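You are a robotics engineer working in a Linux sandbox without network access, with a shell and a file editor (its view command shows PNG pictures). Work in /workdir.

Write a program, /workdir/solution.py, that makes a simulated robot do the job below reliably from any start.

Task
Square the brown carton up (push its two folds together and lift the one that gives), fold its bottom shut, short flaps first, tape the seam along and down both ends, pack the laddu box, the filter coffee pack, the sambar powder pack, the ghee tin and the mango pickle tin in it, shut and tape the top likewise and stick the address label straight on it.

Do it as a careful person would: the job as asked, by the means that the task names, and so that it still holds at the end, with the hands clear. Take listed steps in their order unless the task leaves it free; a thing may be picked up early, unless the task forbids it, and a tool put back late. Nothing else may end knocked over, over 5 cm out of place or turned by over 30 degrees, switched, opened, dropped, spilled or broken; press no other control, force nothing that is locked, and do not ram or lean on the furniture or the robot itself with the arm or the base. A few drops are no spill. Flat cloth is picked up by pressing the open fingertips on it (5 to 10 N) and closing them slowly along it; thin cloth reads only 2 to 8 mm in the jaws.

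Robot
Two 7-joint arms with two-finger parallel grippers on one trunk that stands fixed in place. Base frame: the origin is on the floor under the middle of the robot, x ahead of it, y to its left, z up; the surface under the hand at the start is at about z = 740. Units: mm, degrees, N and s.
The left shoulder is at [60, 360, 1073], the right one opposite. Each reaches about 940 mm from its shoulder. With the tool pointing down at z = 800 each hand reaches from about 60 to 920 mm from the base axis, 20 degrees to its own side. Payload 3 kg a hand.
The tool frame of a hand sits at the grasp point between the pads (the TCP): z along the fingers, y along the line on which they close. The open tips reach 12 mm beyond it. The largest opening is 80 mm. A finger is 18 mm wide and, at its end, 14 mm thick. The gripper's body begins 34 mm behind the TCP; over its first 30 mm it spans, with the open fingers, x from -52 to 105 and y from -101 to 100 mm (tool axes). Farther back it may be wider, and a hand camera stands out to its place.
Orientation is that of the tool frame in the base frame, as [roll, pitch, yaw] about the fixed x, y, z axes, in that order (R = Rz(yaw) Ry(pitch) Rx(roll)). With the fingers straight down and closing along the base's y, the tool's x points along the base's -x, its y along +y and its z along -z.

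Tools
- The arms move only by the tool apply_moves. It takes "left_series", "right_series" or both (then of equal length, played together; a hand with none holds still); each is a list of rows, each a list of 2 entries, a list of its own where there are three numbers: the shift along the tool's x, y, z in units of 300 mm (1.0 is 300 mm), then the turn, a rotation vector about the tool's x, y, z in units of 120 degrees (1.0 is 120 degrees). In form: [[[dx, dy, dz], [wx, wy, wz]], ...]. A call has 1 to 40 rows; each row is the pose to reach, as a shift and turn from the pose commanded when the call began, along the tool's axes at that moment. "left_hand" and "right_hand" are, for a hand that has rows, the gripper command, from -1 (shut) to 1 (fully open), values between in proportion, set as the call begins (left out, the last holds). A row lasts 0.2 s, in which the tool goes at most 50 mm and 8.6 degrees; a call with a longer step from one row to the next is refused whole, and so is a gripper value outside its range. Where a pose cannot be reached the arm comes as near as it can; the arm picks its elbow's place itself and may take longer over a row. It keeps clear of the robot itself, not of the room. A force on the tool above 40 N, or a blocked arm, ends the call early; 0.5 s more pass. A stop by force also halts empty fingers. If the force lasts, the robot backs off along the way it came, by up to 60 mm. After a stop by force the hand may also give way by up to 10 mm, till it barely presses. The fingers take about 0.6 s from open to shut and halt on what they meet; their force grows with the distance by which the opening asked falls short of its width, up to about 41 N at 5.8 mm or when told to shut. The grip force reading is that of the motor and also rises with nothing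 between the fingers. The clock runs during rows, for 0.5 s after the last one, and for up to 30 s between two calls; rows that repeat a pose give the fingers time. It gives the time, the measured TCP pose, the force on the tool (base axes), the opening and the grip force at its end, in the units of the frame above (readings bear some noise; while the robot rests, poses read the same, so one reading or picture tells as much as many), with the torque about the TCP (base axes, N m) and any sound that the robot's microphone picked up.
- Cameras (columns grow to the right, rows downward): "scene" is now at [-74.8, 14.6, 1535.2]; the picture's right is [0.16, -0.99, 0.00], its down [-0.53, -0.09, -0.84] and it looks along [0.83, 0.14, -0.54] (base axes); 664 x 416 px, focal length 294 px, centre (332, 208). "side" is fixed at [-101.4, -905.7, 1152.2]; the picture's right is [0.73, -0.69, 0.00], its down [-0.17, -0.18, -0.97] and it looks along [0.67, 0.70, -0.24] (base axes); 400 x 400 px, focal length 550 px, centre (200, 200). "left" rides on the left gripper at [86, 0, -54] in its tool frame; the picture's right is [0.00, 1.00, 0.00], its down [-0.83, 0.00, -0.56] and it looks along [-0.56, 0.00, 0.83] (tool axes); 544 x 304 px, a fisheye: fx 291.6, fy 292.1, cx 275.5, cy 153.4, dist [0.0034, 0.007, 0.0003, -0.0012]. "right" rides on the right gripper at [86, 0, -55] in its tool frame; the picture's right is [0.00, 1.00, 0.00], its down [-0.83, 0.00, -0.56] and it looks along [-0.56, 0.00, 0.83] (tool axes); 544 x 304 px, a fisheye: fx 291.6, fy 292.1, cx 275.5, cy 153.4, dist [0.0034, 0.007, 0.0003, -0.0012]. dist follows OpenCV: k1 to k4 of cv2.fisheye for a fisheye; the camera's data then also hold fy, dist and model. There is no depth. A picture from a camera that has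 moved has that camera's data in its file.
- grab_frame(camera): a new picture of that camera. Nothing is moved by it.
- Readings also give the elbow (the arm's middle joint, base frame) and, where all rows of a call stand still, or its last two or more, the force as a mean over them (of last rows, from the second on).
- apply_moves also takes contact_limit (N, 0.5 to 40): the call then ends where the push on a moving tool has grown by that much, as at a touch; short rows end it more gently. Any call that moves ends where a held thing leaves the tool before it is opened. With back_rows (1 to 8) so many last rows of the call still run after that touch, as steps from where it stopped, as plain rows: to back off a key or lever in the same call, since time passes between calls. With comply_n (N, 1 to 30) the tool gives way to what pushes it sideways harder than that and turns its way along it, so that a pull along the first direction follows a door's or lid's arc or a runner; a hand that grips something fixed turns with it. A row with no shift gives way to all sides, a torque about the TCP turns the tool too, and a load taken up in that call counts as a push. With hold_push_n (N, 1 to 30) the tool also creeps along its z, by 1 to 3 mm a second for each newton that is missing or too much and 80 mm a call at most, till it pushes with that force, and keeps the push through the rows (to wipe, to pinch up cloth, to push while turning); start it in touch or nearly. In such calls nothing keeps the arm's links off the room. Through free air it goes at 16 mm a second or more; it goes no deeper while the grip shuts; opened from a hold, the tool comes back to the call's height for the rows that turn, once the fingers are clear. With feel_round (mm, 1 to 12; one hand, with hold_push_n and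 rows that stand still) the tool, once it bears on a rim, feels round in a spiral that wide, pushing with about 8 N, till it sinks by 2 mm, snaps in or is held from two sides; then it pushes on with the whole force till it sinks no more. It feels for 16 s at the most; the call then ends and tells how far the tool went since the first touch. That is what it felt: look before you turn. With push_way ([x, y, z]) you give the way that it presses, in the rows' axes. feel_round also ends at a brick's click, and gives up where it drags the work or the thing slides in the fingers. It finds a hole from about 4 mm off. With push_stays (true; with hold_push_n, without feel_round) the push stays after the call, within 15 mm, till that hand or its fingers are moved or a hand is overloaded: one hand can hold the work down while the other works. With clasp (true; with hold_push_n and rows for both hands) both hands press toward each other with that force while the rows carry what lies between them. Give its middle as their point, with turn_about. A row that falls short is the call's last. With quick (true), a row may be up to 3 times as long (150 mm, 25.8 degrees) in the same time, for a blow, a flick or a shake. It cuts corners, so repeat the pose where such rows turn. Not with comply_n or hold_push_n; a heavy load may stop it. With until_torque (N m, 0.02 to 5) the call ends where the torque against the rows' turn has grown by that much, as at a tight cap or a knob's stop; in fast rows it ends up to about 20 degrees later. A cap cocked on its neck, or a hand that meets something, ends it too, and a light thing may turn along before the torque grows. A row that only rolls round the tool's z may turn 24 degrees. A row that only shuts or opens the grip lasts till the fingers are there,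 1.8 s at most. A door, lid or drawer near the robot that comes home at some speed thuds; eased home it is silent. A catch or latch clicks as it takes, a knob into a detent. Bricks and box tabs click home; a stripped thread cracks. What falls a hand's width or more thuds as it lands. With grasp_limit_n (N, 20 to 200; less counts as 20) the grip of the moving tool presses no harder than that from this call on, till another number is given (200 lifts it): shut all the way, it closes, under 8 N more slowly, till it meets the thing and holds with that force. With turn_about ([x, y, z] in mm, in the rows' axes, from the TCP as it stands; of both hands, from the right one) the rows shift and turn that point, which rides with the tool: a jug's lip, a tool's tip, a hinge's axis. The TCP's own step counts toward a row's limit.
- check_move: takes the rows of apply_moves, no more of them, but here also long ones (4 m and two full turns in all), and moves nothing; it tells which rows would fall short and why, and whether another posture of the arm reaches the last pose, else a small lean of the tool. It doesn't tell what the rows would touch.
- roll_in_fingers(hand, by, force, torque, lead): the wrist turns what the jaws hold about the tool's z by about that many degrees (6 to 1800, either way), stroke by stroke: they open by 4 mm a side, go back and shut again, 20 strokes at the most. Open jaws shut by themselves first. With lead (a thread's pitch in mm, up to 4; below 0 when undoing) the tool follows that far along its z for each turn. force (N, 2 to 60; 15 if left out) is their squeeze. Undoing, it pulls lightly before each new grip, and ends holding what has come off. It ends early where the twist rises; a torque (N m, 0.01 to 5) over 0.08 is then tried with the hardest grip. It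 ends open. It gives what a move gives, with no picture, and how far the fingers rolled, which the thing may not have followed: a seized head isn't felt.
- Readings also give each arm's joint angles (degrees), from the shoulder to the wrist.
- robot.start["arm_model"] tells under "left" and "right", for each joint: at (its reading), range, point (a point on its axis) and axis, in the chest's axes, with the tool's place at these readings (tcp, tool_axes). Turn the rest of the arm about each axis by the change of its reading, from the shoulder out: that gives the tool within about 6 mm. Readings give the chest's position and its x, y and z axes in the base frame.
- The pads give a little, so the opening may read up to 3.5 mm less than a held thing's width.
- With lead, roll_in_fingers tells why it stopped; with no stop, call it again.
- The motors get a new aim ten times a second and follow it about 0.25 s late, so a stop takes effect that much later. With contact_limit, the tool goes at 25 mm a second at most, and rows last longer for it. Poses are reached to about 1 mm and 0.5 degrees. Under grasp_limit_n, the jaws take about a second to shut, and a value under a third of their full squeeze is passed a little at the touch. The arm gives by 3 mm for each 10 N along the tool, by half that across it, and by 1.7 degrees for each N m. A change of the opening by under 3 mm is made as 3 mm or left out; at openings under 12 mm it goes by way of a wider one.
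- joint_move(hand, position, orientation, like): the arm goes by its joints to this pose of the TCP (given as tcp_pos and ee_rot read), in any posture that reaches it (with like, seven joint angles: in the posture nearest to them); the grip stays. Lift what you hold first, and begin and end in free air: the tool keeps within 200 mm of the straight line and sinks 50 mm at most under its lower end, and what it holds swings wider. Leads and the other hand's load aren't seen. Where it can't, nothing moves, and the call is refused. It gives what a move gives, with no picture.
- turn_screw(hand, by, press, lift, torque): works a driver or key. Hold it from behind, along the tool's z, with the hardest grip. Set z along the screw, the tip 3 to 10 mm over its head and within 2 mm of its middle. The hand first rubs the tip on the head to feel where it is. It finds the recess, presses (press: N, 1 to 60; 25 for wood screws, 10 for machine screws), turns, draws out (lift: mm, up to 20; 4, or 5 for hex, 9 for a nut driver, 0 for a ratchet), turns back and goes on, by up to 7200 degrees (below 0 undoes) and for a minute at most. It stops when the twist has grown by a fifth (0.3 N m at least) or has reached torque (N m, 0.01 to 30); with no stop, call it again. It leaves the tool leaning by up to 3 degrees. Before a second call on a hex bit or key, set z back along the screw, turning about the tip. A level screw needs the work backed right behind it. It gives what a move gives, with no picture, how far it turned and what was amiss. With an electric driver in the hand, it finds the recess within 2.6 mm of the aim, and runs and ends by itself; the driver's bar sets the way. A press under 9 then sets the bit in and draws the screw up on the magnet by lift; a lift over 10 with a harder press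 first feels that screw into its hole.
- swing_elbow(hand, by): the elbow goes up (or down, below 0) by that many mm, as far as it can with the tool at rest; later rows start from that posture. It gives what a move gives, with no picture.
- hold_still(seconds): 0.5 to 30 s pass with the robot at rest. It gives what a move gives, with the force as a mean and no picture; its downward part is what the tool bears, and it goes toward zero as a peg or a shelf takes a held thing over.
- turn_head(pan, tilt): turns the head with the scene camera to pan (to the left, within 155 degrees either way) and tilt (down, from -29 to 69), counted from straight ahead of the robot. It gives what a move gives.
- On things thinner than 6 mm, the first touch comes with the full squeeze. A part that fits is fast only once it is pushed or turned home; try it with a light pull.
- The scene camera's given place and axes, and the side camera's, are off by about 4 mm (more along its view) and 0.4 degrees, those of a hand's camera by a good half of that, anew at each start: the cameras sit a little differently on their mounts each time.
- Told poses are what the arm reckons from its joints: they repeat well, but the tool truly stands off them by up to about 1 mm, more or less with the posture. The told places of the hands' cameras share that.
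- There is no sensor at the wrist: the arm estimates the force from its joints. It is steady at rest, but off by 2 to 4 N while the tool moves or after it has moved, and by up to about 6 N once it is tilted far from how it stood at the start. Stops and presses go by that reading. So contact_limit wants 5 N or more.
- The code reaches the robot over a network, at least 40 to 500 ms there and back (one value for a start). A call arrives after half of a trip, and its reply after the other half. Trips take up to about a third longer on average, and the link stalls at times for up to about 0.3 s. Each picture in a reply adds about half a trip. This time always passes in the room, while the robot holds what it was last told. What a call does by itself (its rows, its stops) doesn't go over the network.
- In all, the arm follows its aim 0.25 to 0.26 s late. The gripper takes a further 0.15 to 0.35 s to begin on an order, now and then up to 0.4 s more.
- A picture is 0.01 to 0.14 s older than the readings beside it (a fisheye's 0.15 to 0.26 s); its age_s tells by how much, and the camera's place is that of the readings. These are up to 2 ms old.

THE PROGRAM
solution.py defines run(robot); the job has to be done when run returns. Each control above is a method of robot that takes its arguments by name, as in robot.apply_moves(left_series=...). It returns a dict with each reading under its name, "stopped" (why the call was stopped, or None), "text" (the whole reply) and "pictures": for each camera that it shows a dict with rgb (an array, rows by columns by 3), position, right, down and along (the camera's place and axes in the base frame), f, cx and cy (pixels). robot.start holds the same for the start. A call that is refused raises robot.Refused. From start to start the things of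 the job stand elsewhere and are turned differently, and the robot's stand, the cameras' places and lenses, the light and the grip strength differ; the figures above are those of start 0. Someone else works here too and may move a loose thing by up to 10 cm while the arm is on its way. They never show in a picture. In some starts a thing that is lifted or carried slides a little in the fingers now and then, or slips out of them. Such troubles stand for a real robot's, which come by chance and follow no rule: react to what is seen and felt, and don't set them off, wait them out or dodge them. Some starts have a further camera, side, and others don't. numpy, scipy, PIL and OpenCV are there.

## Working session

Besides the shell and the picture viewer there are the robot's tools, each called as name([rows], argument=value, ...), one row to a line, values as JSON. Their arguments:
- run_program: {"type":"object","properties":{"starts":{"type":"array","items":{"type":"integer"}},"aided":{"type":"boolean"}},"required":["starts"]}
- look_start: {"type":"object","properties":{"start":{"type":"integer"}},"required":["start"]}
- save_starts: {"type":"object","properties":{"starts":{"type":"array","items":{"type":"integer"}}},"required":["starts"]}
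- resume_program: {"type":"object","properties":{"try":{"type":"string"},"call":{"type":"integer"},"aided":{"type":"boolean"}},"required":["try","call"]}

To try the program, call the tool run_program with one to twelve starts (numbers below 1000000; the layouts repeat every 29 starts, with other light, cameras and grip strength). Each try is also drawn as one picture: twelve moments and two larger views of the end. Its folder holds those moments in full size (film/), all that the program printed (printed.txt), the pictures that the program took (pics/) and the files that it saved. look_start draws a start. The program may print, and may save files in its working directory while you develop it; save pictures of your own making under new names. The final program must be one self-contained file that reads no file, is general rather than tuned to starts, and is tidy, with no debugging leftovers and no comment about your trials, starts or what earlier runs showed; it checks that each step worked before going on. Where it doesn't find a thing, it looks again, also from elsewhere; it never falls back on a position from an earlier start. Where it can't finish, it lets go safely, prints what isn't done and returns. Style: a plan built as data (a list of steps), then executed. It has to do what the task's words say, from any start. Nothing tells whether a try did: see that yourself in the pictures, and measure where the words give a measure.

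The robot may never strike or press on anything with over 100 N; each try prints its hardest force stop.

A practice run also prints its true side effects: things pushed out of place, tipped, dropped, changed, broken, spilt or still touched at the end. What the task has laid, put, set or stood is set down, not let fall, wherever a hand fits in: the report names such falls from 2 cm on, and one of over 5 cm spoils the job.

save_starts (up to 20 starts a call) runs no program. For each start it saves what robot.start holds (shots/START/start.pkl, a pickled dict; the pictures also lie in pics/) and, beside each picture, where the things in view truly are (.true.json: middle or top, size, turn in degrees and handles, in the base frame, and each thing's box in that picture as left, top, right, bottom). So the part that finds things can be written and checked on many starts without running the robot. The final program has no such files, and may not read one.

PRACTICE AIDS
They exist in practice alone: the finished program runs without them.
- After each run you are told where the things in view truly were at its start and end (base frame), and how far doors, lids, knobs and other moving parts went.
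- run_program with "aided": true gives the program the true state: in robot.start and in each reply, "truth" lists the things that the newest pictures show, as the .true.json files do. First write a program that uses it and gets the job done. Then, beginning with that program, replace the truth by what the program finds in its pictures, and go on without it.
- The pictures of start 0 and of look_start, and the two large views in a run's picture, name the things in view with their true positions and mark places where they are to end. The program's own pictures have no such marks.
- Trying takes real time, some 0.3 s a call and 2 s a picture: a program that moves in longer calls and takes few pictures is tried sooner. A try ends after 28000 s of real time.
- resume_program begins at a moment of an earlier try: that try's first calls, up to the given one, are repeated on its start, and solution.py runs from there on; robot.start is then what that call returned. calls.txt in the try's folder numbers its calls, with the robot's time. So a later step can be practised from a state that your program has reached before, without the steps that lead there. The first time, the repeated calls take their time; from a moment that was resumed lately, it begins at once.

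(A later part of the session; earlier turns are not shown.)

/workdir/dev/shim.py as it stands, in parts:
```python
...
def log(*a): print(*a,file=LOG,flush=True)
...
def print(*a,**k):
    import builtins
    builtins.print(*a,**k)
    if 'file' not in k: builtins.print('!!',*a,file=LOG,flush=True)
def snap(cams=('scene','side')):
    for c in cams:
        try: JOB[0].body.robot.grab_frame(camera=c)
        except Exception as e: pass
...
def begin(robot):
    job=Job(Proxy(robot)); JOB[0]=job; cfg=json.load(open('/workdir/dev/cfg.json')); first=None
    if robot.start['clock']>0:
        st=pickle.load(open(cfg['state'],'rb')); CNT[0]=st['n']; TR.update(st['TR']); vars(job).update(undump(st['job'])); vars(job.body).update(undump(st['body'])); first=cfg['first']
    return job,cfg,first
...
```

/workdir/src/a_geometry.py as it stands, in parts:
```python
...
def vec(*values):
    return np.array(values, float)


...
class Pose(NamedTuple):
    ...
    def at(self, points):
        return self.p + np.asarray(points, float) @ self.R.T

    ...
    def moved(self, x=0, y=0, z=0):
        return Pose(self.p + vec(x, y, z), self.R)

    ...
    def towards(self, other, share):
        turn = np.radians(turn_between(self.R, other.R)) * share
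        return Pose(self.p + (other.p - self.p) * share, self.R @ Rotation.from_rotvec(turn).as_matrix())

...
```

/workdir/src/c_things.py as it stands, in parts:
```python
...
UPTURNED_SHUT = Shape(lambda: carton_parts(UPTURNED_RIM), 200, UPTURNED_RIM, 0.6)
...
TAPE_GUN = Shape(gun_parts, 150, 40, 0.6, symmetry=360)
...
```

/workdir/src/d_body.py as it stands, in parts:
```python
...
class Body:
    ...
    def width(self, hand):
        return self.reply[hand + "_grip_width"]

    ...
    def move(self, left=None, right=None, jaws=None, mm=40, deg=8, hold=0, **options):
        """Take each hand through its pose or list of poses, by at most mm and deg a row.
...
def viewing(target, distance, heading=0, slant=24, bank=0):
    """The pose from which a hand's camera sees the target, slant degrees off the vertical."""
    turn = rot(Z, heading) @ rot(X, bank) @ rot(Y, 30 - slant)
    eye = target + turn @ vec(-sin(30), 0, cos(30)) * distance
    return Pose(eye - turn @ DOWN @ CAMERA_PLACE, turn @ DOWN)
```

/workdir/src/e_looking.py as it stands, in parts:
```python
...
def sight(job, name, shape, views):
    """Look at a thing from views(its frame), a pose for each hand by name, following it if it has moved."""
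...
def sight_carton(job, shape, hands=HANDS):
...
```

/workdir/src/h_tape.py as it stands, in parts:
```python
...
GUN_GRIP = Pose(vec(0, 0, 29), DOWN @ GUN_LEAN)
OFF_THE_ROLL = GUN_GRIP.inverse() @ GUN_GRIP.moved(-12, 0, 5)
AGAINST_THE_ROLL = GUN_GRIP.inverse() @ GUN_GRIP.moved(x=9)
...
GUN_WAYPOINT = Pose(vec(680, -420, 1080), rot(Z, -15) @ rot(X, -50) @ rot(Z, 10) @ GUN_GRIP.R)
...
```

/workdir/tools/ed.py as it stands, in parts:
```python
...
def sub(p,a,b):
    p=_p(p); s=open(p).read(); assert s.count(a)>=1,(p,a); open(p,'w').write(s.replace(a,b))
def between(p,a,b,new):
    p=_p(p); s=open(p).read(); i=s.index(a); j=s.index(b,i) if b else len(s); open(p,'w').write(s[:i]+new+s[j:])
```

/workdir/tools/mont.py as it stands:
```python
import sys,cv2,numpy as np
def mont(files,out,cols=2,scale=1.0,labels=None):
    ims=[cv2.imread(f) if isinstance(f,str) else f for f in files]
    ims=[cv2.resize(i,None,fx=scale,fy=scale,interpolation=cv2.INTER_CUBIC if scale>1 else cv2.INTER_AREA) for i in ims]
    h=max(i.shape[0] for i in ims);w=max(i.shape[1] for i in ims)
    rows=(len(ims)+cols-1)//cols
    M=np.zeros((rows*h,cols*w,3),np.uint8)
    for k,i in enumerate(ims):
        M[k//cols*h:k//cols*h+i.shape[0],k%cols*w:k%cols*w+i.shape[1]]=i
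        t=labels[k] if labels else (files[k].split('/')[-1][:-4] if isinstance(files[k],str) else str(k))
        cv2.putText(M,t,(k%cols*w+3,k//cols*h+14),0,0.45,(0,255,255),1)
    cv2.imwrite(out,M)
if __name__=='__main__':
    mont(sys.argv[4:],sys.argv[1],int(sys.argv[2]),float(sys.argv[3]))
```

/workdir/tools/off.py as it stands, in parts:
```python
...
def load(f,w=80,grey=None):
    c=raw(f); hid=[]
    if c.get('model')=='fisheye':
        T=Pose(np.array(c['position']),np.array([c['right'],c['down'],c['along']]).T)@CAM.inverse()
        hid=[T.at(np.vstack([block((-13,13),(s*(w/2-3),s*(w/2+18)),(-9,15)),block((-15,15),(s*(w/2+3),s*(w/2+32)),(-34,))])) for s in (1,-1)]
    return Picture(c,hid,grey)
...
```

```bash
cd /workdir && cat runs/079_start41/log.txt | cut -c1-200 | awk '/=== stick the label/{f=1} f' | head -42; for s in 38 62; do cat runs/079_start$s/log.txt | cut -c1-200 | awk '/=== stick the label/{f=1} f' | head -22; done
```

```text
=== stick the label on @340 t=845 real=896
#341 L[639,-9,1032] R[639,-267,1033] | C[754,-140,792]-1 lw=92 
   see UPRIGHT_SHUT [677,-139] -0.9  m0.93 s1.00 err[-0.  -0.3] 0.1 
#344 L[600,251,1151] w60.1 R[675,-292,805] w60.1 | C[754,-140,792]-1  
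#345 R[675,-205,806] F[-1,-4,0] | C[756,-78,792]1  lad[685,-122,765]-6 fil[687,-41,765]-1t9 sam[688,-54,797]-1t9 ghe[657,-121,802]-63 man[713,-121,802]-63 
#346 R[675,-249,1005] | C[756,-78,792]1  
#347 L[639,53,1032] R[639,-205,1033] | C[756,-78,792]1 lw=92 
   see UPRIGHT_SHUT [678,-80] 1.2  m0.93 s1.00 err[-0.6 -1.1] 0.2 
#350 L[600,479,1150] | C[756,-78,792]1  
#351 R[833,-292,950] | C[756,-78,792]1  
   see LABEL [891,-287] -5.2  m0.96 s1.00 err[-0.1 -1.7] -0.2 
#353 R[829,-280,947] w40.0 | C[756,-78,792]1  
#354 R[829,-280,817] | C[756,-78,792]1  
#355 R[858,-283,838] | C[756,-78,792]1  add[893,-285,824]-95 
#356 R[848,-282,836] w15.8 | C[756,-78,792]1  
#357 R[843,-282,843] e[2,0,7]/1 F[5,-1,7] w0.4 g34 | C[756,-78,792]1  add[858,-281,853]-95t83 
#358 R[801,-278,957] | C[756,-78,792]1  add[828,-278,908]-95t63 
#359 R[801,-278,1037] | C[756,-78,792]1  add[828,-278,988]-95t62 
#361 R[646,-76,986] | C[756,-78,792]1 lw=92 add[643,-48,936]1t62 
#362 R[647,-127,878] | C[756,-78,792]1  add[643,-78,862]1t4 
#363 R[648,-128,878] w10.4 | C[756,-78,792]1  add[644,-78,860]1t16 
#364 R[648,-151,881] | C[756,-78,792]1  add[645,-101,862]0t17 
#365 R[648,-211,995] | C[756,-78,792]1  add[647,-188,943]1t63 
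#366 Jr [3,-4,-1,111,0,72,2] 
#367 Jl [12,5,11,101,-1,74,24] 
#368 L[640,48,1033] R[640,-209,1033] | C[756,-78,792]1 lw=92 add[641,-197,976]-1t75 
   see UPRIGHT_SHUT [678,-81] 1.4  m0.92 s1.00 err[-0.7 -1.7] 0.4 
   label [-31.6   0.4   0. ] 89.80714285714285 -0.000487566
!! Trouble in 'stick the label on': the label is not on the carton
#373 L[640,48,1033] w74.2 | C[756,-78,792]1 lw=92 
#374 L[640,48,1051] | C[756,-78,792]1 lw=92 
#375 R[640,-209,1033] w24.5 | C[756,-78,792]1 lw=92 add[644,-203,973]-2t75 
#376 R[640,-210,1050] | C[756,-78,792]1 lw=92 add[644,-204,990]-4t75 
#377 Jr [3,-4,-1,111,0,73,2] 
#378 Jl [13,4,11,101,-1,74,24] 
#379 L[640,47,1032] R[640,-211,1033] | C[756,-78,792]1 lw=92 add[645,-208,972]-53t85 
   see UPRIGHT_SHUT [679,-81] 1.4  m0.83 s1.00 err[-0.5 -1.3] 0.4 
#382 L[600,250,1150] w59.0 R[682,-236,806] w60.5 | C[756,-78,792]1 lw=92 add[700,-184,843]2t27 
#383 R[681,-198,805] | C[756,-69,792]3 lw=92 add[702,-168,851]4t32 
#384 R[683,-243,1005] | C[756,-69,792]3 lw=92 add[703,-178,842]4t2 
#385 L[640,60,1033] R[641,-198,1032] | C[756,-69,792]3 lw=92 
   see UPRIGHT_SHUT [679,-71] 2.8  m0.82 s1.00 err[-0.4  2.1] -0.2 
=== stick the label on @317 t=798 real=862
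#318 L[649,-6,1032] R[650,-263,1033] | C[762,-141,792]-5  
   see UPRIGHT_SHUT [689,-136] -4.9  m0.91 s1.00 err[ 3.8 -0.9] 0.1 
#321 L[652,-7,1032] R[651,-265,1033] | C[762,-141,792]-5  
   see UPRIGHT_SHUT [688,-135] -4.9  m0.92 s1.00 err[ 2.4 -0.5] 0.1 
#324 L[601,481,1151] | C[762,-141,792]-5  
#325 R[852,-312,952] | C[762,-141,792]-5  
   see LABEL [903,-305] 8.1  m0.91 s1.00 err[-0.1  0.5] 0.1 
#327 R[842,-313,947] w40.0 | C[762,-141,792]-5  
#328 R[841,-314,817] | C[762,-141,792]-5  
#329 R[869,-309,839] | C[762,-141,792]-5  add[905,-304,823]-82 
#330 R[860,-311,836] w16.0 | C[762,-141,792]-5  
#331 R[861,-310,842] e[7,1,5]/1 F[2,2,6] w0.3 g42 | C[762,-141,792]-5  add[907,-304,831]-82t5 stopped in row 3 (right hand): the force on the tool passed its limit at 40 N (the reading
!! Trouble in 'stick the label on': the arm stopped: stopped in row 3 (right hand): the force on the tool passed its limit at 40 N (the readings are from after the stop); the commanded pose is now the
#334 L[600,480,1150] | C[762,-141,792]-5  add[907,-304,831]-82 
#335 R[861,-310,842] w14.3 | C[762,-141,792]-5  add[904,-304,829]-81t2 
#336 R[862,-310,1046] e[2,0,-4]/1 | C[762,-141,792]-5  add[900,-305,815]-81 
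#337 Jr [7,-4,-5,111,0,72,2] 
#338 Jl [12,5,11,101,-1,74,24] 
#339 L[649,-5,1033] R[649,-263,1034] | C[762,-141,792]-5  
   see UPRIGHT_SHUT [688,-135] -4.8  m0.92 s1.00 err[ 2.5 -0.7] 0.2 
#342 L[600,250,1150] w60.1 R[674,-288,805] w59.6 | C[762,-141,792]-5  
=== stick the label on @373 t=887 real=978
#374 L[639,-9,1032] R[639,-267,1033] | C[754,-142,792]-3  
   see UPRIGHT_SHUT [677,-137] -2.2  m0.92 s1.00 err[-0.3  0.5] 0.8 
#377 L[600,250,1150] w60.2 R[670,-291,804] w59.8 | C[754,-142,792]-3  
#378 R[679,-52,805] | C[764,72,792]-4  lad[691,35,764]-3 fil[694,117,765]-2 sam[695,115,798]-2 ghe[661,37,802]-83 man[716,33,802]-70 
#379 R[678,-97,1005] | C[764,72,792]-4  
#380 L[647,206,1032] R[647,-53,1033] | C[764,72,792]-4  
   see UPRIGHT_SHUT [686,77] -2.8  m0.91 s1.00 err[-1.5 -0.1] 1.2 
#383 L[600,481,1150] | C[764,72,792]-4  
#384 R[902,-309,952] | C[764,72,792]-4  
   see LABEL [958,-311] -27.6  m0.97 s1.00 err[-4.7 -2.8] 0.4 
#386 R[902,-282,946] w39.9 | C[764,72,792]-4  
#387 R[902,-282,816] | C[764,72,792]-4  
#388 R[927,-296,838] | C[764,72,792]-4  add[964,-311,822]-118 
#389 R[919,-291,835] w16.1 | C[764,72,792]-4  
#390 R[921,-293,844] e[8,-5,8]/1 F[2,-2,4] w0.3 g41 | C[764,72,792]-4  add[954,-306,845]-118t53 stopped in row 3 (right hand): the force on the tool passed its limit at 40 N (the reading
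!! Trouble in 'stick the label on': the arm stopped: stopped in row 3 (right hand): the force on the tool passed its limit at 40 N (the readings are from after the stop); the commanded pose is now the
#393 L[600,480,1150] | C[764,72,792]-4  add[954,-306,845]-118t54 
#394 R[921,-293,842] w14.3 | C[764,72,792]-4  add[966,-313,827]-118t13 
#395 R[923,-295,1047] e[2,-2,-3]/1 | C[764,72,792]-4  add[965,-312,816]-118t1 
#396 Jr [6,-4,-4,112,0,72,2] 
#397 Jl [12,5,12,101,-1,74,24] 
```

```bash
cd /workdir && for r in runs/075_* runs/079_*; do if grep -q '=== stick the label' $r/log.txt; then echo "$r"; awk '/=== stick the label/{f=1} /=== press the label/{f=0} f' $r/log.txt | grep -E 'see LABEL|w0\.[0-9] g|w(9|10)\.[0-9] |  label' -A0 --no-group-separator | sed -E 's/C\[[^ ]* //' | cut -c1-110; fi; done; python3 - <<'E'
import json,glob
f=sorted(glob.glob('/workdir/runs/079_start41/truth_35*.json'))[0]
for t in json.load(open(f)):
    if 'label' in t['name']: print(t)
E
```

```text
runs/075_start32
   see LABEL [895,-262] 1.7  m0.95 s1.00 err[-1.6 -1.4] -0.3 
#379 R[648,-119,878] w10.3 |  add[650,-70,859]-3t2 
runs/075_start34
   see LABEL [911,-194] -17.2  m0.97 s1.00 err[-1.6 -3.3] -0.2 
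#347 R[867,-180,844] e[3,-1,7]/1 F[4,-4,12] w0.3 g36 |  add[881,-181,853]-107t85 
#353 R[651,44,878] w10.2 |  add[651,91,860]-3t3 
runs/075_start35
   see LABEL [959,-298] -13.5  m0.96 s1.00 err[-0.4  1.3] 0.5 
#336 R[912,-287,843] e[2,-1,7]/1 F[2,-4,9] w0.2 g38 |  add[944,-296,845]-104t54 
#342 R[652,-74,878] w10.3 |  add[653,-28,861]0t8 
runs/075_start39
   see LABEL [913,-264] -15.8  m0.97 s1.00 err[-1.5  1.7] 0.2 
#328 R[867,-251,843] e[2,0,6]/1 F[4,-3,9] w0.3 g45 |  add[881,-256,853]-106t84 
#334 R[644,-34,878] w10.3 |  lad[681,-31,765]1 add[646,13,860]1t3 
runs/075_start40
   see LABEL [928,-327] 13.5  m0.97 s1.00 err[-1.8 -2.6] -0.5 
#324 R[881,-338,845] e[2,1,8]/1 F[5,1,8] w0.3 g35 |  add[897,-332,853]-76t83 
#330 R[647,-182,878] w10.1 |  add[646,-134,859]-1 
runs/075_start42
   see LABEL [914,-452] -13.0  m0.97 s1.00 err[ 0.3 -2.2] -0.0 
#427 R[867,-442,842] e[2,-1,5]/1 F[3,-1,8] w0.3 g28 |  add[882,-443,853]-103t83 
#433 R[638,-184,878] w10.4 |  add[638,-139,861]-3t6 
runs/075_start43
   see LABEL [946,-285] -2.0  m0.95 s1.00 err[0.4 1.2] -0.0 
#342 R[898,-283,842] e[1,0,5]/1 F[5,0,5] w0.4 g38 |  add[930,-285,845]-92t54 
#348 R[639,-125,878] w10.1 |  add[646,-80,862]-6t8 
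runs/075_start44
   see LABEL [919,-314] -0.2  m0.96 s1.00 err[-0.9 -4. ] -0.2 
#327 R[871,-314,843] e[2,0,6]/1 F[3,3,7] w0.3 g38 |  add[886,-311,853]-90t82 
#333 R[638,-162,878] w10.2 |  add[640,-116,861]-8t3 
runs/079_start30
   see LABEL [899,-287] 4.0  m0.96 s1.00 err[ 5.  -1.7] -0.0 
#358 R[850,-291,840] e[1,0,3]/0 F[4,0,2] w0.5 g45 |  add[865,-287,852]-86t77 
#364 R[642,-139,878] w10.3 |  lad[684,-147,765]-6 add[646,-96,862]-8t8 
   label [-34.1  -5.6   0. ] -89.83088914444409 0.9498826
runs/079_start38
   see LABEL [903,-305] 8.1  m0.91 s1.00 err[-0.1  0.5] 0.1 
#331 R[861,-310,842] e[7,1,5]/1 F[2,2,6] w0.3 g42 |  add[907,-304,831]-82t5 stopped in row 3 (right hand): the
   see LABEL [902,-302] 8.2  m0.91 s1.00 err[2.1 2.6] -0.8 
#355 R[852,-309,836] w0.4 g42 |  add[892,-306,830]-82t25 
#361 R[652,-173,877] w10.4 |  add[659,-134,864]-5t15 
   label [-26.3 -12.9   0. ] 89.87268725658788 0.960992
runs/079_start41
   see LABEL [891,-287] -5.2  m0.96 s1.00 err[-0.1 -1.7] -0.2 
#357 R[843,-282,843] e[2,0,7]/1 F[5,-1,7] w0.4 g34 |  add[858,-281,853]-95t83 
#363 R[648,-128,878] w10.4 |  add[644,-78,860]1t16 
   label [-31.6   0.4   0. ] 89.80714285714285 -0.000487566
   see LABEL NONE [('[872,-286]', 0.04, np.float64(1.0)), ('[1018,-639]', 0.13, np.float64(1.0))]
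runs/079_start62
   see LABEL [958,-311] -27.6  m0.97 s1.00 err[-4.7 -2.8] 0.4 
#390 R[921,-293,844] e[8,-5,8]/1 F[2,-2,4] w0.3 g41 |  add[954,-306,845]-118t53 stopped in row 3 (right hand):
   see LABEL [962,-312] -28.0  m0.97 s1.00 err[-2.7 -1.5] -0.0 
#411 R[922,-290,842] e[4,-2,5]/2 F[14,-4,4] w0.3 g41 |  add[964,-312,830]-118t4 lab[984,-321,781]-117t4 
#417 R[652,31,878] w10.1 |  add[655,78,862]-2t8 
   label [-31.9  -3.    0. ] -89.09920307362529 0.9480886
runs/079_start66
   see LABEL [939,-320] 20.4  m0.96 s1.00 err[-5.5 -1.9] 0.4 
#331 R[895,-337,845] e[3,0,8]/1 F[7,3,7] w0.7 g29 |  add[914,-327,852]-69t79 
#337 R[634,-184,878] w10.3 |  add[634,-135,859]-3 
   label [-35.5  -1.2   0. ] -89.84295889688985 0.96898544
{'name': 'address label', 'centre': [891.0, -285.0, 815.0], 'size': [76.0, 114.0, 0.0], 'yaw': -95.0, 'tilt': 0, 'foot_top_z': [814.0, 816.0]}
{'name': 'label feeder', 'centre': [917.0, -287.0, 777.0], 'size': [120.0, 118.0, 75.0], 'yaw': -95.0, 'tilt': 0, 'foot_top_z': [740.0, 815.0]}
```

```bash
cd /workdir && ls runs/079_start41/p3[4-7]*.png runs/079_start38/p3[2-6]*.png | tr '\n' ' '; python3 tools/mont.py /tmp/m.png 2 1.3 runs/079_start41/p352_right.png runs/079_start41/p360_right.png runs/079_start41/p370_right.png runs/079_start38/p333_side.png
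```

```text
runs/079_start38/p320_right.png runs/079_start38/p322_left.png runs/079_start38/p323_right.png runs/079_start38/p326_right.png runs/079_start38/p332_scene.png runs/079_start38/p333_side.png runs/079_start38/p340_left.png runs/079_start38/p341_right.png runs/079_start38/p346_left.png runs/079_start38/p347_right.png runs/079_start38/p350_right.png runs/079_start38/p358_right.png runs/079_start38/p367_left.png runs/079_start38/p368_right.png runs/079_start41/p342_left.png runs/079_start41/p343_right.png runs/079_start41/p348_left.png runs/079_start41/p349_right.png runs/079_start41/p352_right.png runs/079_start41/p360_right.png runs/079_start41/p369_left.png runs/079_start41/p370_right.png runs/079_start41/p371_scene.png runs/079_start41/p372_side.png 
```

View /tmp/m.png

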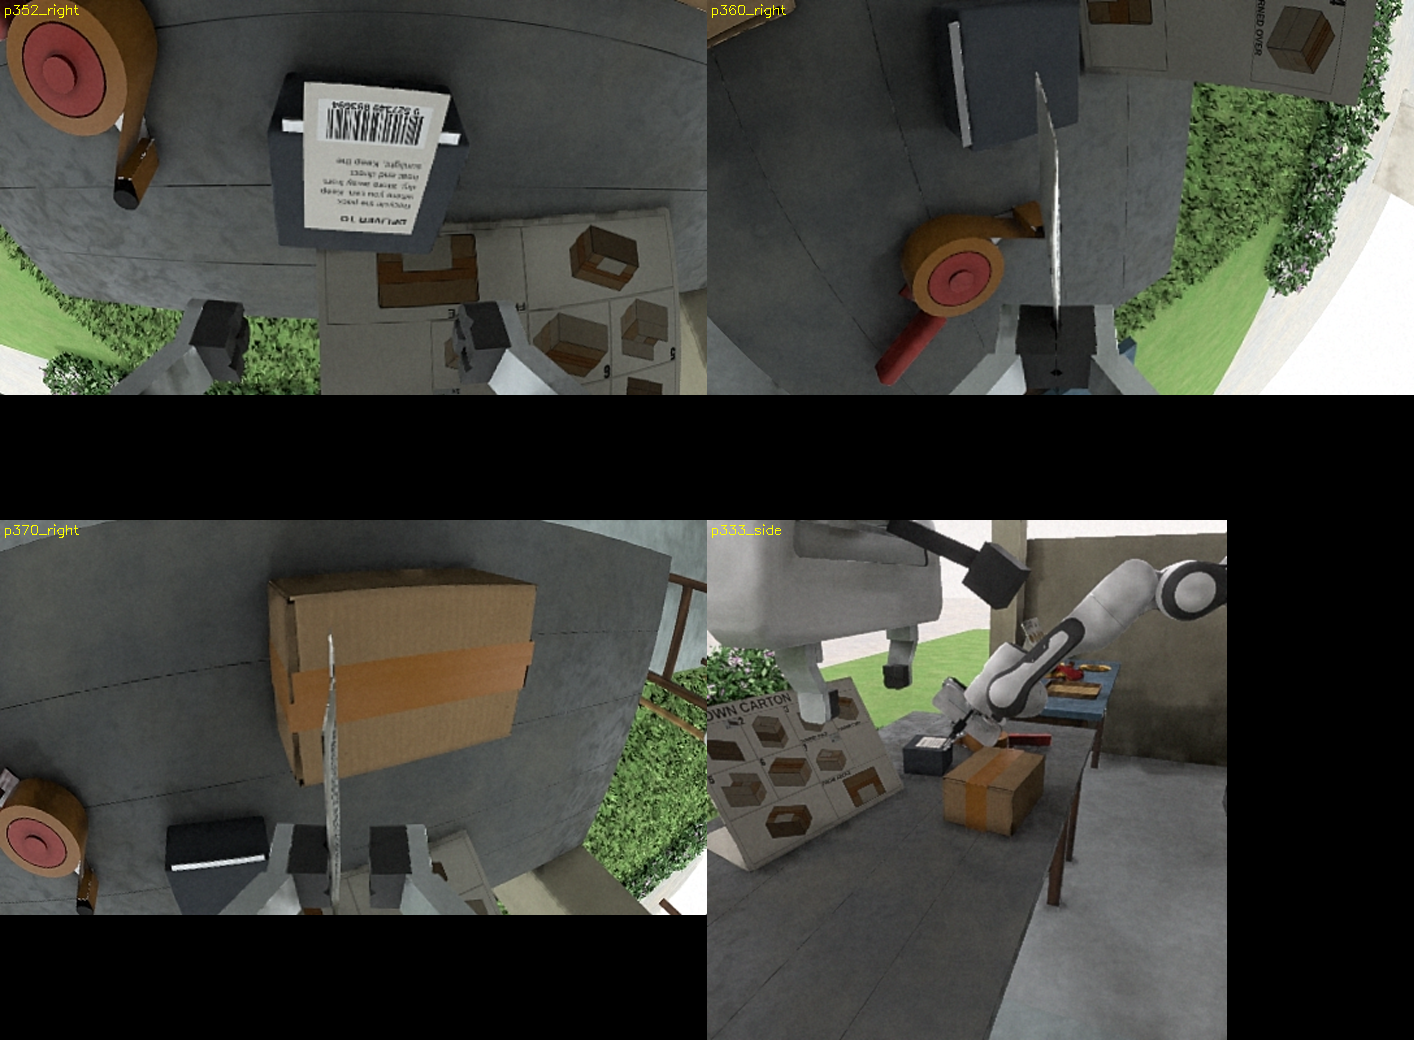

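```bash
cd /workdir && ls runs | wc -l; grep -l "held thing left" runs/*/log.txt | tr '\n' ' '; echo; for f in $(grep -l "held thing left" runs/0[5-7]*/log.txt); do echo "== $f"; grep -B2 -E "^#.*held thing left" $f | cut -c1-190; done; echo; grep -c "=== tape the" runs/0[5-7]*/log.txt | awk -F: '{s+=$2} END{print s}'
```

```text
112
runs/070_start13/log.txt runs/074_start37/log.txt runs/075_start32/log.txt runs/079_start29/log.txt runs/079_start30/log.txt runs/079_start60/log.txt 
== runs/070_start13/log.txt
#255 L[608,235,773] | C[740,-209,792]-16 btf=-51 ftf=-51 ltf=-52 lw=88 rtf=-52 
#256 L[608,235,773] w49.0 g18 | C[740,-209,792]-16 btf=-51 ftf=-51 ltf=-52 lw=88 rtf=-52 
#257 L[607,234,953] e[-2,-1,-37]/0 q[-18,7,29,138,-10,16,-172] | C[740,-209,792]-16 btf=-51 ftf=-51 ltf=-52 lw=88 rtf=-52 fil[607,239,758]-17 stopped in row 9 (left hand): the held thing lef
== runs/074_start37/log.txt
#199 L[766,112,778] | C[739,-210,792]-16 ltf=-51 lw=88 rtf=-52 
#200 L[766,112,777] w53.5 g18 | C[739,-210,792]-16 ltf=-51 lw=88 rtf=-52 
#201 L[765,111,851] e[0,0,-139]/0 q[2,51,23,80,-24,49,-163] | C[739,-210,792]-16 ftf=-51 ltf=-51 lw=88 rtf=-52 stopped in row 4 (left hand): the held thing left the tool; the commanded pose 
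== runs/075_start32/log.txt
#85 (lF[0,4,20]) R[721,-490,770] | C[581,-186,866]-5  red[750,-471,769]3 
#86 (lF[0,4,19]) R[722,-489,770] w22.0 g24 | C[581,-186,866]-5  
#87 (lF[-1,0,9]) R[722,-489,863] e[0,1,-106]/0 q[-16,32,5,113,7,18,-21] | C[582,-186,866]-5 bbf=81 fbf=84 red[749,-488,769]21 stopped in row 5 (right hand): the held thing left the tool; the
--
#299 (lF[5,2,18]) R[718,-490,769] | C[756,-138,792]-3  
#300 (lF[5,2,18]) R[718,-490,769] w22.0 g24 | C[756,-138,792]-3  red[748,-471,769]3 
#301 (lF[-2,0,8]) R[718,-490,841] e[0,0,-128]/0 q[-18,34,7,113,4,15,-19] | C[756,-138,792]-3 btf=84 ftf=81 stopped in row 4 (right hand): the held thing left the tool; the commanded pose is 
== runs/079_start29/log.txt
   handle 0.45116264
#102 (lF[5,3,20]) R[758,-537,969] F[1,0,-5] | C[581,-187,866]-3  red[784,-514,969]12 
#103 (lF[2,0,9]) R[681,-421,1080] | C[582,-187,866]-3 bbf=80 fbf=83 stopped in row 9 (right hand): the held thing left the tool; the commanded pose is now the heard: thud
== runs/079_start30/log.txt
#86 (lF[3,4,18]) R[778,-531,769] w22.1 g45 | C[581,-166,866]-5 lw=88 
   handle 0.63359016
#88 R[778,-531,892] e[0,0,-77]/0 q[-12,38,-1,97,2,27,-3] | C[582,-166,866]-5 bbf=80 fbf=84 lw=88 red[786,-522,769]7 stopped in row 7 (right hand): the held thing left the tool; the commanded
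== runs/079_start60/log.txt
#106 R[680,32,1047] F[1,-2,-7] | C[585,-173,866]-3 lw=88 red[678,13,1019]-102t89  heard: snap
#107 R[640,-396,1261] F[1,-1,-6] | C[585,-173,866]-3  red[638,-415,1233]-102t89 
#108 R[645,-399,1240] e[-99,110,446]/167 q[52,-27,-51,130,-123,27,-65] | C[585,-173,866]-3  stopped in row 3 (right hand): the held thing left the tool; the commanded pose is now the heard: 

55
```

```bash
cd /workdir && sed -n '100,106p' runs/079_start29/calls.txt | cut -c1-420; echo; sed -n '86,90p' runs/079_start30/calls.txt | cut -c1-420; grep -A12 "^#88" runs/079_start30/log.txt | cut -c1-170; cat runs/079_start29/printed.txt | tail -20 | cut -c1-250
```

```text
100 203.6 s apply_moves
101 203.7 s grab_frame
102 206.4 s apply_moves
103 209.4 s apply_moves
104 209.5 s grab_frame
105 209.7 s grab_frame
106 211.5 s apply_moves

86 190.2 s apply_moves
87 190.5 s grab_frame
88 193.0 s apply_moves
89 193.3 s grab_frame
90 193.8 s grab_frame
#88 R[778,-531,892] e[0,0,-77]/0 q[-12,38,-1,97,2,27,-3] | C[582,-166,866]-5 bbf=80 fbf=84 lw=88 red[786,-522,769]7 stopped in row 7 (right hand): the held thing left the
!! Trouble in 'tape the bottom': the arm stopped: stopped in row 7 (right hand): the held thing left the tool; the commanded pose is now the measured one
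#91 (lF[0,1,8]) R[777,-531,892] w0.0 g35 | C[582,-166,866]-5 bbf=80 fbf=84 lw=88 
#92 L[667,-129,939] F[0,1,8] w80.0 | C[582,-166,866]-5 bbf=80 fbf=84 lw=88 
#93 L[666,-130,1045] e[0,0,-5]/0 | C[584,-166,866]-5 bbf=53 fbf=53 lw=88 
#94 R[778,-531,891] w14.0 | C[584,-166,866]-5 bbf=53 fbf=53 lw=88 
#95 R[777,-530,1050] | C[584,-166,866]-5 bbf=53 fbf=53 lw=88 
#96 Jl [16,4,7,102,0,74,24] 
#97 Jr [-3,-4,5,112,0,72,2] 
#98 L[625,-45,1106] R[625,-302,1106] | C[584,-166,866]-5 bbf=53 fbf=53 lw=88 
   see UPTURNED_SHUT [661,-176] -5.8  m0.83 s1.00 err[ 0.3 -3.2] -0.8 
#101 L[665,-123,1011] w79.8 R[600,-340,1150] w80.0 | C[584,-166,866]-5 bbf=53 fbf=53 lw=88 
#102 L[668,-124,934] e[2,1,11]/0 F[2,4,18] | C[584,-167,866]-5 lw=88 
Trouble in 'tape the bottom': the arm stopped: stopped in row 9 (right hand): the held thing left the tool; the commanded pose is now the measured one
Trouble in 'tape the bottom': the tape gun is not to be seen at its place
Trouble in 'tape the bottom': cannot find the tape gun
Trouble in 'tape the bottom': the tape gun is not to be seen at its place
```

```bash
cd /workdir && cat res.sh mk.sh dev/runner.py tools/ed.py lg.sh; ./mk.sh; ./res.sh 79:29 'tape the bottom' 'turn the carton'
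```

```text
#!/bin/bash
# res.sh run 'step words' ['stop words'] : prepare a resume; res.sh - - 'stop words' only sets the stop
cd /workdir; python3 - "$@" <<'P'
import sys,glob,json,re
exec(open('/workdir/tools/off.py').read()); exec(open('/workdir/src/z_plan.py').read()); cfg={}
if sys.argv[1]!='-':
    R=run_dir(sys.argv[1]); n,name=[l.strip().split(' ',1) for l in open(R+'/marks.txt') if sys.argv[2] in l][0]
    name=[s.name for s in PLAN if os.environ['FIRST'] in s.name][0] if 'FIRST' in os.environ else name
    cfg=dict(state=f'{R}/state_{int(n):03d}.pkl',first=name); print(R.split('/')[-1],n,name)
if len(sys.argv)>3: cfg['stop']=[s.name for s in PLAN if sys.argv[3] in s.name][0]
json.dump(cfg,open('/workdir/dev/cfg.json','w'))
P
#!/bin/bash
# mk.sh [experiment] : solution.py = src + shim + runner or experiment
cd /workdir; cat src/[a-z]_*.py dev/shim.py dev/${1:-runner}.py > solution.py; python3 -m py_compile solution.py
def run(robot):
    job,cfg,first=begin(robot); names=[s.name for s in PLAN]
    global let_go
    _let_go=let_go
    def let_go(job): snap(); _let_go(job)
    for step in PLAN[names.index(first) if first else 0:]:
        mark(job,step.name)
        if step.name==cfg.get('stop'): snap(); return
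        try:
            if not carry_out(job,step._replace(tries=min(step.tries,cfg.get('tries',9)))): log('FAIL',step.name); snap(); return
        except Exception as e:
            log('FAIL',traceback.format_exc(limit=-4)); snap(); return
        if step.name==names[0]: note({k[:5]:ii([*v.p[:2],v.yaw]) for k,v in job.places.items()})
    mark(job,'end'); snap()
import glob
def _p(p): return '/workdir/'+p if '/' in p else glob.glob(f'/workdir/src/{p}*')[0]
def sub(p,a,b):
    p=_p(p); s=open(p).read(); assert s.count(a)>=1,(p,a); open(p,'w').write(s.replace(a,b))
def between(p,a,b,new):
    p=_p(p); s=open(p).read(); i=s.index(a); j=s.index(b,i) if b else len(s); open(p,'w').write(s[:i]+new+s[j:])
#!/bin/bash
cd /workdir; R=$(ls -d runs/* | tail -1); cat ${RUN:-$R}/log.txt
079_start29 92 tape the bottom
```

```bash
cd /workdir && cat > dev/exp.py <<'E'
def run(robot):
    job,cfg,first=begin(robot); body=job.body
    sight_carton(job, UPTURNED_SHUT, ["right"])
    frame = sight(job, "tape gun", TAPE_GUN, lambda gun: {"right": viewing(gun.at(vec(10, 10, 30)), 290, gun.yaw)}).frame
    grip = frame @ GUN_GRIP
    behind = grip @ OFF_THE_ROLL
    body.move(right=[behind.moved(z=115), behind.moved(z=30)], jaws=50)
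    body.move(right=behind, mm=10, contact_limit=10)
    snug = grip @ AGAINST_THE_ROLL
    body.move(right=[grip.moved(z=5), grip, snug], mm=3)
    body.grip("right", 0, hold=5, grasp_limit_n=200)
    try:
        for k in range(3):
            for z in (50,100,150,200): body.move(right=snug.moved(z=z), mm=20); log(body.reply['right_moment'],body.width('right'),body.reply['clock'])
            a=body.aim['right']
            for s in (.33,.66,1): body.move(right=a.towards(GUN_WAYPOINT,s), deg=6); log(body.reply['right_moment'],body.width('right'),body.reply['clock'])
            body.move(right=[a,snug.moved(z=20)],deg=6)
    except Trouble as t:
        log(body.reply['text']); snap(('scene','side','right'))
E
./mk.sh exp
```

```text
(no output)
```

resume_program(try="079_start29", call=92, aided=true)

```text
start 29: the program ran to its end; ended at 212 s after 17 calls; force stops 0; side effects: parcel back bottom is still touched; parcel front bottom is still touched; picture: runs/080_start29/film.png
truly, at the start (base frame, mm): brown carton middle [691.0, -83.0, 742.0], turned -103.0 degrees; laddu box middle [623.0, 234.0, 757.0], turned 3.0 degrees; brown carton inside top [648.0, -74.0, 818.0], turned -103.0 degrees; filter coffee pack middle [640.0, 134.0, 758.0], turned -11.0 degrees; sambar powder pack middle [863.0, 215.0, 755.0], turned 23.0 degrees; ghee tin middle [741.0, 135.0, 760.0], turned -68.0 degrees; mango pickle tin middle [884.0, 97.0, 760.0], turned -103.0 degrees; address label middle [912.0, -229.0, 815.0], turned -107.0 degrees; brown carton back wall middle [659.0, -230.0, 751.0], turned to 178.0 degrees (shut 90.0, open 0.0); brown carton back bottom flap middle [572.0, -210.0, 751.0], turned to 0.0 degrees (shut 90.0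, open 0.0); brown carton right bottom flap middle [568.0, -245.0, 744.0], turned to -0.0 degrees (shut 90.0, open 0.0); brown carton back top flap middle [745.0, -249.0, 751.0], turned to 0.0 degrees (shut 90.0, open 0.0); brown carton front bottom flap middle [605.0, -64.0, 742.0], turned to 0.0 degrees (shut 90.0, open 0.0); brown carton front top flap middle [778.0, -103.0, 742.0], turned to 0.0 degrees (shut 90.0, open 0.0); brown carton left wall middle [699.0, -49.0, 748.0], turned to 2.0 degrees (shut 90.0, open 0.0); brown carton left bottom flap middle [616.0, -31.0, 748.0], turned to 0.0 degrees (shut 90.0, open 0.0)
truly, at the end (base frame, mm): brown carton middle [582.0, -187.0, 866.0], turned -93.0 degrees; laddu box middle [623.0, 234.0, 757.0], turned 3.0 degrees; brown carton inside top [659.0, -192.0, 911.0], turned -93.0 degrees; filter coffee pack middle [640.0, 134.0, 758.0], turned -11.0 degrees; sambar powder pack middle [863.0, 215.0, 755.0], turned 23.0 degrees; ghee tin middle [741.0, 135.0, 760.0], turned -68.0 degrees; mango pickle tin middle [775.0, 226.0, 760.0], turned -96.0 degrees; address label middle [912.0, -229.0, 815.0], turned -107.0 degrees; brown carton left bottom flap middle [664.0, -118.0, 914.0], turned to 89.2 degrees (shut 90.0, open 0.0); brown carton back bottom flap middle [698.0, -194.0, 923.0], turned to 80.3 degrees (shut 90.0, open 0.0); brown carton front bottom flap middle [620.0, -190.0, 922.0], turned to 82.8 degrees (shut 90.0, open 0.0); brown carton left wall middle [666.0, -80.0, 866.0], turned to 90.2 degrees (shut 90.0, open 0.0); brown carton back wall middle [736.0, -196.0, 866.0], turned to 89.8 degrees (shut 90.0, open 0.0); brown carton right bottom flap middle [654.0, -265.0, 914.0], turned to 89.3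 degrees (shut 90.0, open 0.0); brown carton left top flap middle [666.0, -80.0, 781.0], turned to -0.0 degrees (shut 90.0, open 0.0); brown carton back top flap middle [736.0, -196.0, 778.0], turned to 0.6 degrees (shut 90.0, open 0.0)
truly, parts that move: brown carton back wall turns from 90 (shut) to 0 (open) degrees: 178 at the start, 45 to 178 on the way, 89.8 at the end; brown carton back bottom flap turns from 90 (shut) to 0 (open) degrees: 0 at the start, -0.4 to 89.9 on the way, 80.3 at the end; brown carton right bottom flap turns from 90 (shut) to 0 (open) degrees: -0 at the start, -0 to 111.5 on the way, 89.3 at the end; brown carton back top flap turns from 90 (shut) to 0 (open) degrees: 0 at the start, -0.7 to 6.8 on the way, 0.6 at the end; brown carton front bottom flap turns from 90 (shut) to 0 (open) degrees: 0 at the start, 0 to 90 on the way, 82.8 at the end; brown carton front top flap turns from 90 (shut) to 0 (open) degrees: 0 at the start, 0 to 2.9 on the way, 0.9 at the end; brown carton left wall turns from 90 (shut) to 0 (open) degrees: 2 at the start, 2 to 135 on the way, 90.2 at the end; brown carton left bottom flap turns from 90 (shut) to 0 (open) degrees: 0 at the start, 0 to 118.3 on the way, 89.2 at the end
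```

```bash
cd /workdir && ./lg.sh | cut -c1-200
```

```text
#93 (lF[4,2,20]) R[621,-242,1119] | C[581,-187,866]-3  
   see UPTURNED_SHUT [659,-192] -3.6  m0.98 s0.76 err[ 1.6 -0.6] -0.6 
#95 (lF[4,3,20]) R[719,-539,972] | C[581,-187,866]-3  
   see TAPE_GUN [751,-541] 12.2  m0.91 s0.95  
#97 (lF[3,2,20]) R[739,-543,804] w50.4 | C[581,-187,866]-3  
#98 (lF[4,2,20]) R[739,-543,775] | C[581,-187,866]-3  
#99 (lF[4,2,19]) R[760,-539,770] | C[581,-187,866]-3  red[784,-513,769]11 
#100 (lF[4,2,19]) R[760,-539,769] w22.1 g44 | C[581,-187,866]-3  
#101 (lF[4,3,20]) R[759,-539,819] F[0,1,-4] | C[581,-187,866]-3  red[784,-515,819]12 
[-0.12, 0.17, -0.04] 22.1 204.9
#102 (lF[5,2,19]) R[759,-539,869] F[0,0,-4] | C[581,-187,866]-3  red[784,-516,868]12 
[-0.06, 0.32, -0.03] 22.1 206.1
#103 (lF[4,2,19]) R[760,-539,919] | C[581,-187,866]-3  red[785,-515,919]12 
[-0.19, 0.15, -0.11] 22.1 207.4
#104 (lF[4,2,19]) R[760,-539,969] F[0,0,-5] | C[581,-187,866]-3  red[785,-516,969]12 
[-0.09, 0.06, -0.05] 22.1 208.7
#105 (lF[4,1,19]) R[733,-500,1006] | C[581,-187,866]-3  red[760,-480,999]6t16 
[-0.02, 0.19, 0.03] 22.1 210.0
#106 (lF[3,1,9]) R[708,-460,1042] | C[582,-187,866]-3 bbf=80 fbf=83 stopped in row 3 (right hand): the held thing left the tool; the commanded pose is now the heard: thud
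clock: 212.0
left_tcp_pos: [666.1, -130.6, 939.1]
left_ee_rot: [179.3, 30.2, 85.8]
left_force: [3.0, 0.9, 8.7]
left_moment: [-0.13, 0.11, -0.18]
left_grip_width: 79.8
left_gripper_force: 1.9
left_joint angles: [13.8, 46.2, 28.6, 81.7, 9.0, 40.7, -68.3]
left_elbow: [320.9, 254.9, 1238.9]
right_tcp_pos: [707.7, -460.5, 1042.4]
right_ee_rot: [-147.6, 8.6, -170.8]
right_force: [0.3, 0.3, 0.5]
right_moment: [0.13, 0.08, -0.15]
right_grip_width: 0.0
right_gripper_force: 33.1
right_joint angles: [13.9, 14.9, -18.6, 109.7, -35.7, 46.3, 12.8]
right_elbow: [219.1, -348.1, 1358.0]
right joints allow a turn about the tool's z of: [110.0, -220.0]
chest position: [-0.1, -0.0, 1073.0]
chest axes: [[1.0, 0.0, 0.0001], [0.0, 1.0, 0.0], [-0.0001, 0.0, 1.0]]
head pan, tilt: [1.4, 42.0]
heard: thud
stopped in row 3 (right hand): the held thing left the tool; the commanded pose is now the measured one
```

```bash
cd /workdir && python3 - <<'E'
exec(open('/workdir/tools/ed.py').read())
between('dev/exp.py',"        for k in range(3):","    except Trouble","""        for k in range(3):
            for z in (50,100,150,200,150,100): body.move(right=snug.moved(z=z), mm=20); log(body.reply['right_moment'],body.width('right'),body.reply['clock'])
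""")
sub('dev/exp.py',"log(body.reply['text']); ","")
E
./mk.sh exp
```

```text
(no output)
```

resume_program(try="079_start29", call=92, aided=true)

```text
start 29: the program ran to its end; ended at 227 s after 26 calls; force stops 0; side effects: parcel back bottom is still touched; parcel front bottom is still touched; parcel gun is still touched; picture: runs/081_start29/film.png
truly, at the start (base frame, mm): brown carton middle [691.0, -83.0, 742.0], turned -103.0 degrees; laddu box middle [623.0, 234.0, 757.0], turned 3.0 degrees; brown carton inside top [648.0, -74.0, 818.0], turned -103.0 degrees; filter coffee pack middle [640.0, 134.0, 758.0], turned -11.0 degrees; sambar powder pack middle [863.0, 215.0, 755.0], turned 23.0 degrees; ghee tin middle [741.0, 135.0, 760.0], turned -68.0 degrees; mango pickle tin middle [884.0, 97.0, 760.0], turned -103.0 degrees; address label middle [912.0, -229.0, 815.0], turned -107.0 degrees; brown carton back wall middle [659.0, -230.0, 751.0], turned to 178.0 degrees (shut 90.0, open 0.0); brown carton back bottom flap middle [572.0, -210.0, 751.0], turned to 0.0 degrees (shut 90.0, open 0.0); brown carton right bottom flap middle [568.0, -245.0, 744.0], turned to -0.0 degrees (shut 90.0, open 0.0); brown carton back top flap middle [745.0, -249.0, 751.0], turned to 0.0 degrees (shut 90.0, open 0.0); brown carton front bottom flap middle [605.0, -64.0, 742.0], turned to 0.0 degrees (shut 90.0, open 0.0); brown carton front top flap middle [778.0, -103.0, 742.0], turned to 0.0 degrees (shut 90.0, open 0.0); brown carton left wall middle [699.0, -49.0, 748.0], turned to 2.0 degrees (shut 90.0, open 0.0); brown carton left bottom flap middle [616.0, -31.0, 748.0], turned to 0.0 degrees (shut 90.0, open 0.0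)
truly, at the end (base frame, mm): brown carton middle [581.0, -187.0, 866.0], turned -93.0 degrees; laddu box middle [623.0, 234.0, 757.0], turned 3.0 degrees; brown carton inside top [658.0, -192.0, 911.0], turned -93.0 degrees; filter coffee pack middle [640.0, 134.0, 758.0], turned -11.0 degrees; sambar powder pack middle [863.0, 215.0, 755.0], turned 23.0 degrees; ghee tin middle [741.0, 135.0, 760.0], turned -68.0 degrees; mango pickle tin middle [775.0, 226.0, 760.0], turned -96.0 degrees; address label middle [912.0, -229.0, 815.0], turned -107.0 degrees; brown carton left bottom flap middle [662.0, -118.0, 913.0], turned to 89.7 degrees (shut 90.0, open 0.0); red tape gun middle [785.0, -515.0, 870.0], turned 12.0 degrees; brown carton back bottom flap middle [696.0, -194.0, 917.0], turned to 89.9 degrees (shut 90.0, open 0.0); brown carton front bottom flap middle [619.0, -190.0, 917.0], turned to 90.1 degrees (shut 90.0, open 0.0); brown carton left wall middle [665.0, -80.0, 866.0], turned to 90.2 degrees (shut 90.0, open 0.0); brown carton back wall middle [735.0, -196.0, 866.0], turned to 89.8 degrees (shut 90.0, open 0.0); brown carton left top flap middle [665.0, -80.0, 781.0], turned to -0.0 degrees (shut 90.0, open 0.0); brown carton back top flap middle [735.0, -196.0, 778.0], turned to -0.1 degrees (shut 90.0, open 0.0)
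truly, parts that move: brown carton back wall turns from 90 (shut) to 0 (open) degrees: 178 at the start, 89.8 to 178 on the way, 89.8 at the end; brown carton back bottom flap turns from 90 (shut) to 0 (open) degrees: 0 at the start, 0 to 89.9 on the way, 89.9 at the end; brown carton right bottom flap turns from 90 (shut) to 0 (open) degrees: -0 at the start, -0 to 89.7 on the way, 89.7 at the end; brown carton back top flap turns from 90 (shut) to 0 (open) degrees: 0 at the start, -0.3 to 0 on the way, -0.1 at the end; brown carton front bottom flap turns from 90 (shut) to 0 (open) degrees: 0 at the start, 0 to 90.1 on the way, 90.1 at the end; brown carton front top flap turns from 90 (shut) to 0 (open) degrees: 0 at the start, 0 to 7.5 on the way, 7.5 at the end; brown carton left wall turns from 90 (shut) to 0 (open) degrees: 2 at the start, 2 to 90.2 on the way, 90.2 at the end; brown carton left bottom flap turns from 90 (shut) to 0 (open) degrees: 0 at the start, 0 to 89.7 on the way, 89.7 at the end
```

```bash
cd /workdir && ./lg.sh | cut -c1-200 | tail -n +9
```

```text
#101 (lF[3,3,21]) R[760,-538,820] | C[581,-187,866]-3  red[785,-515,819]12 
[-0.18, 0.13, 0.0] 22.1 205.7
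#102 (lF[4,3,20]) R[760,-538,870] | C[581,-187,866]-3  red[785,-515,869]12 
[-0.02, 0.21, -0.18] 22.1 206.9
#103 (lF[3,3,21]) R[760,-538,920] F[0,0,-4] | C[581,-187,866]-3  red[785,-514,919]12 
[-0.13, 0.21, -0.03] 22.1 208.3
#104 (lF[4,3,20]) R[759,-537,969] F[0,0,-5] | C[581,-187,866]-3  red[785,-514,969]12 
[-0.17, 0.24, -0.05] 22.1 209.5
#105 (lF[4,3,20]) R[759,-538,920] F[0,-1,-4] | C[581,-187,866]-3  red[785,-514,920]12 
[-0.01, 0.25, -0.19] 22.1 210.8
#106 (lF[3,3,21]) R[759,-538,870] | C[581,-187,866]-3  red[785,-515,869]12 
[-0.13, 0.22, -0.09] 22.1 212.1
#107 (lF[4,3,20]) R[759,-538,819] F[0,0,-4] | C[581,-187,866]-3  red[785,-514,819]12 
[-0.08, 0.32, 0.02] 22.1 213.4
#108 (lF[3,3,21]) R[759,-538,870] F[0,0,-5] | C[581,-187,866]-3  red[785,-514,869]12 
[-0.12, 0.2, -0.18] 22.1 214.6
#109 (lF[4,3,20]) R[760,-538,919] F[-1,1,-5] | C[581,-187,866]-3  red[785,-514,919]12 
[-0.19, 0.05, 0.0] 22.1 215.8
#110 (lF[4,3,20]) R[760,-538,970] F[0,1,-4] | C[581,-187,866]-3  red[785,-515,969]12 
[-0.27, 0.29, -0.15] 22.1 217.0
#111 (lF[4,2,20]) R[760,-538,920] | C[581,-187,866]-3  red[785,-514,920]12 
[-0.17, 0.31, -0.09] 22.1 218.4
#112 (lF[4,2,20]) R[759,-538,870] F[1,0,-5] | C[581,-187,866]-3  red[785,-515,869]12 
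[-0.15, 0.31, -0.2] 22.1 219.8
#113 (lF[3,3,21]) R[759,-538,820] | C[581,-187,866]-3  red[785,-515,819]12 
[0.06, 0.09, 0.07] 22.1 221.0
#114 (lF[4,2,20]) R[760,-537,869] F[0,0,-4] | C[581,-187,866]-3  red[785,-514,869]12 
[-0.09, 0.27, -0.1] 22.1 222.2
#115 (lF[4,3,20]) R[759,-538,920] F[-1,0,-4] | C[581,-187,866]-3  red[785,-514,920]12 
[-0.14, 0.19, 0.12] 22.1 223.6
#116 (lF[4,2,20]) R[760,-538,970] F[0,0,-4] | C[581,-187,866]-3  red[785,-515,969]12 
[0.01, 0.2, -0.17] 22.1 224.8
#117 (lF[3,3,21]) R[759,-538,920] | C[581,-187,866]-3  red[785,-515,920]12 
[-0.2, 0.2, -0.02] 22.1 226.0
#118 (lF[4,3,20]) R[759,-538,870] F[-2,1,-5] | C[581,-187,866]-3  red[785,-515,870]12 
[-0.29, -0.13, -0.05] 22.1 227.4
```

```bash
cd /workdir && python3 - <<'E'
exec(open('/workdir/tools/ed.py').read())
between('dev/exp.py',"        for k in range(3):","    except Trouble","""        a=snug.moved(z=200); body.move(right=a, mm=20)
        for s in (.25,.5,.75,1,0): body.move(right=a.towards(Pose(a.p,GUN_WAYPOINT.R),s), deg=6); log(body.reply['right_moment'],body.width('right'),body.reply['clock'])
        for s in (.25,.5,.75,1,0): body.move(right=a.towards(Pose(GUN_WAYPOINT.p,a.R),s), deg=6); log(body.reply['right_moment'],body.width('right'),body.reply['clock'])
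        for s in (.25,.5,.75,1,0): body.move(right=a.towards(GUN_WAYPOINT,s), deg=6); log(body.reply['right_moment'],body.width('right'),body.reply['clock'])
""")
E
./mk.sh exp
```

```text
(no output)
```

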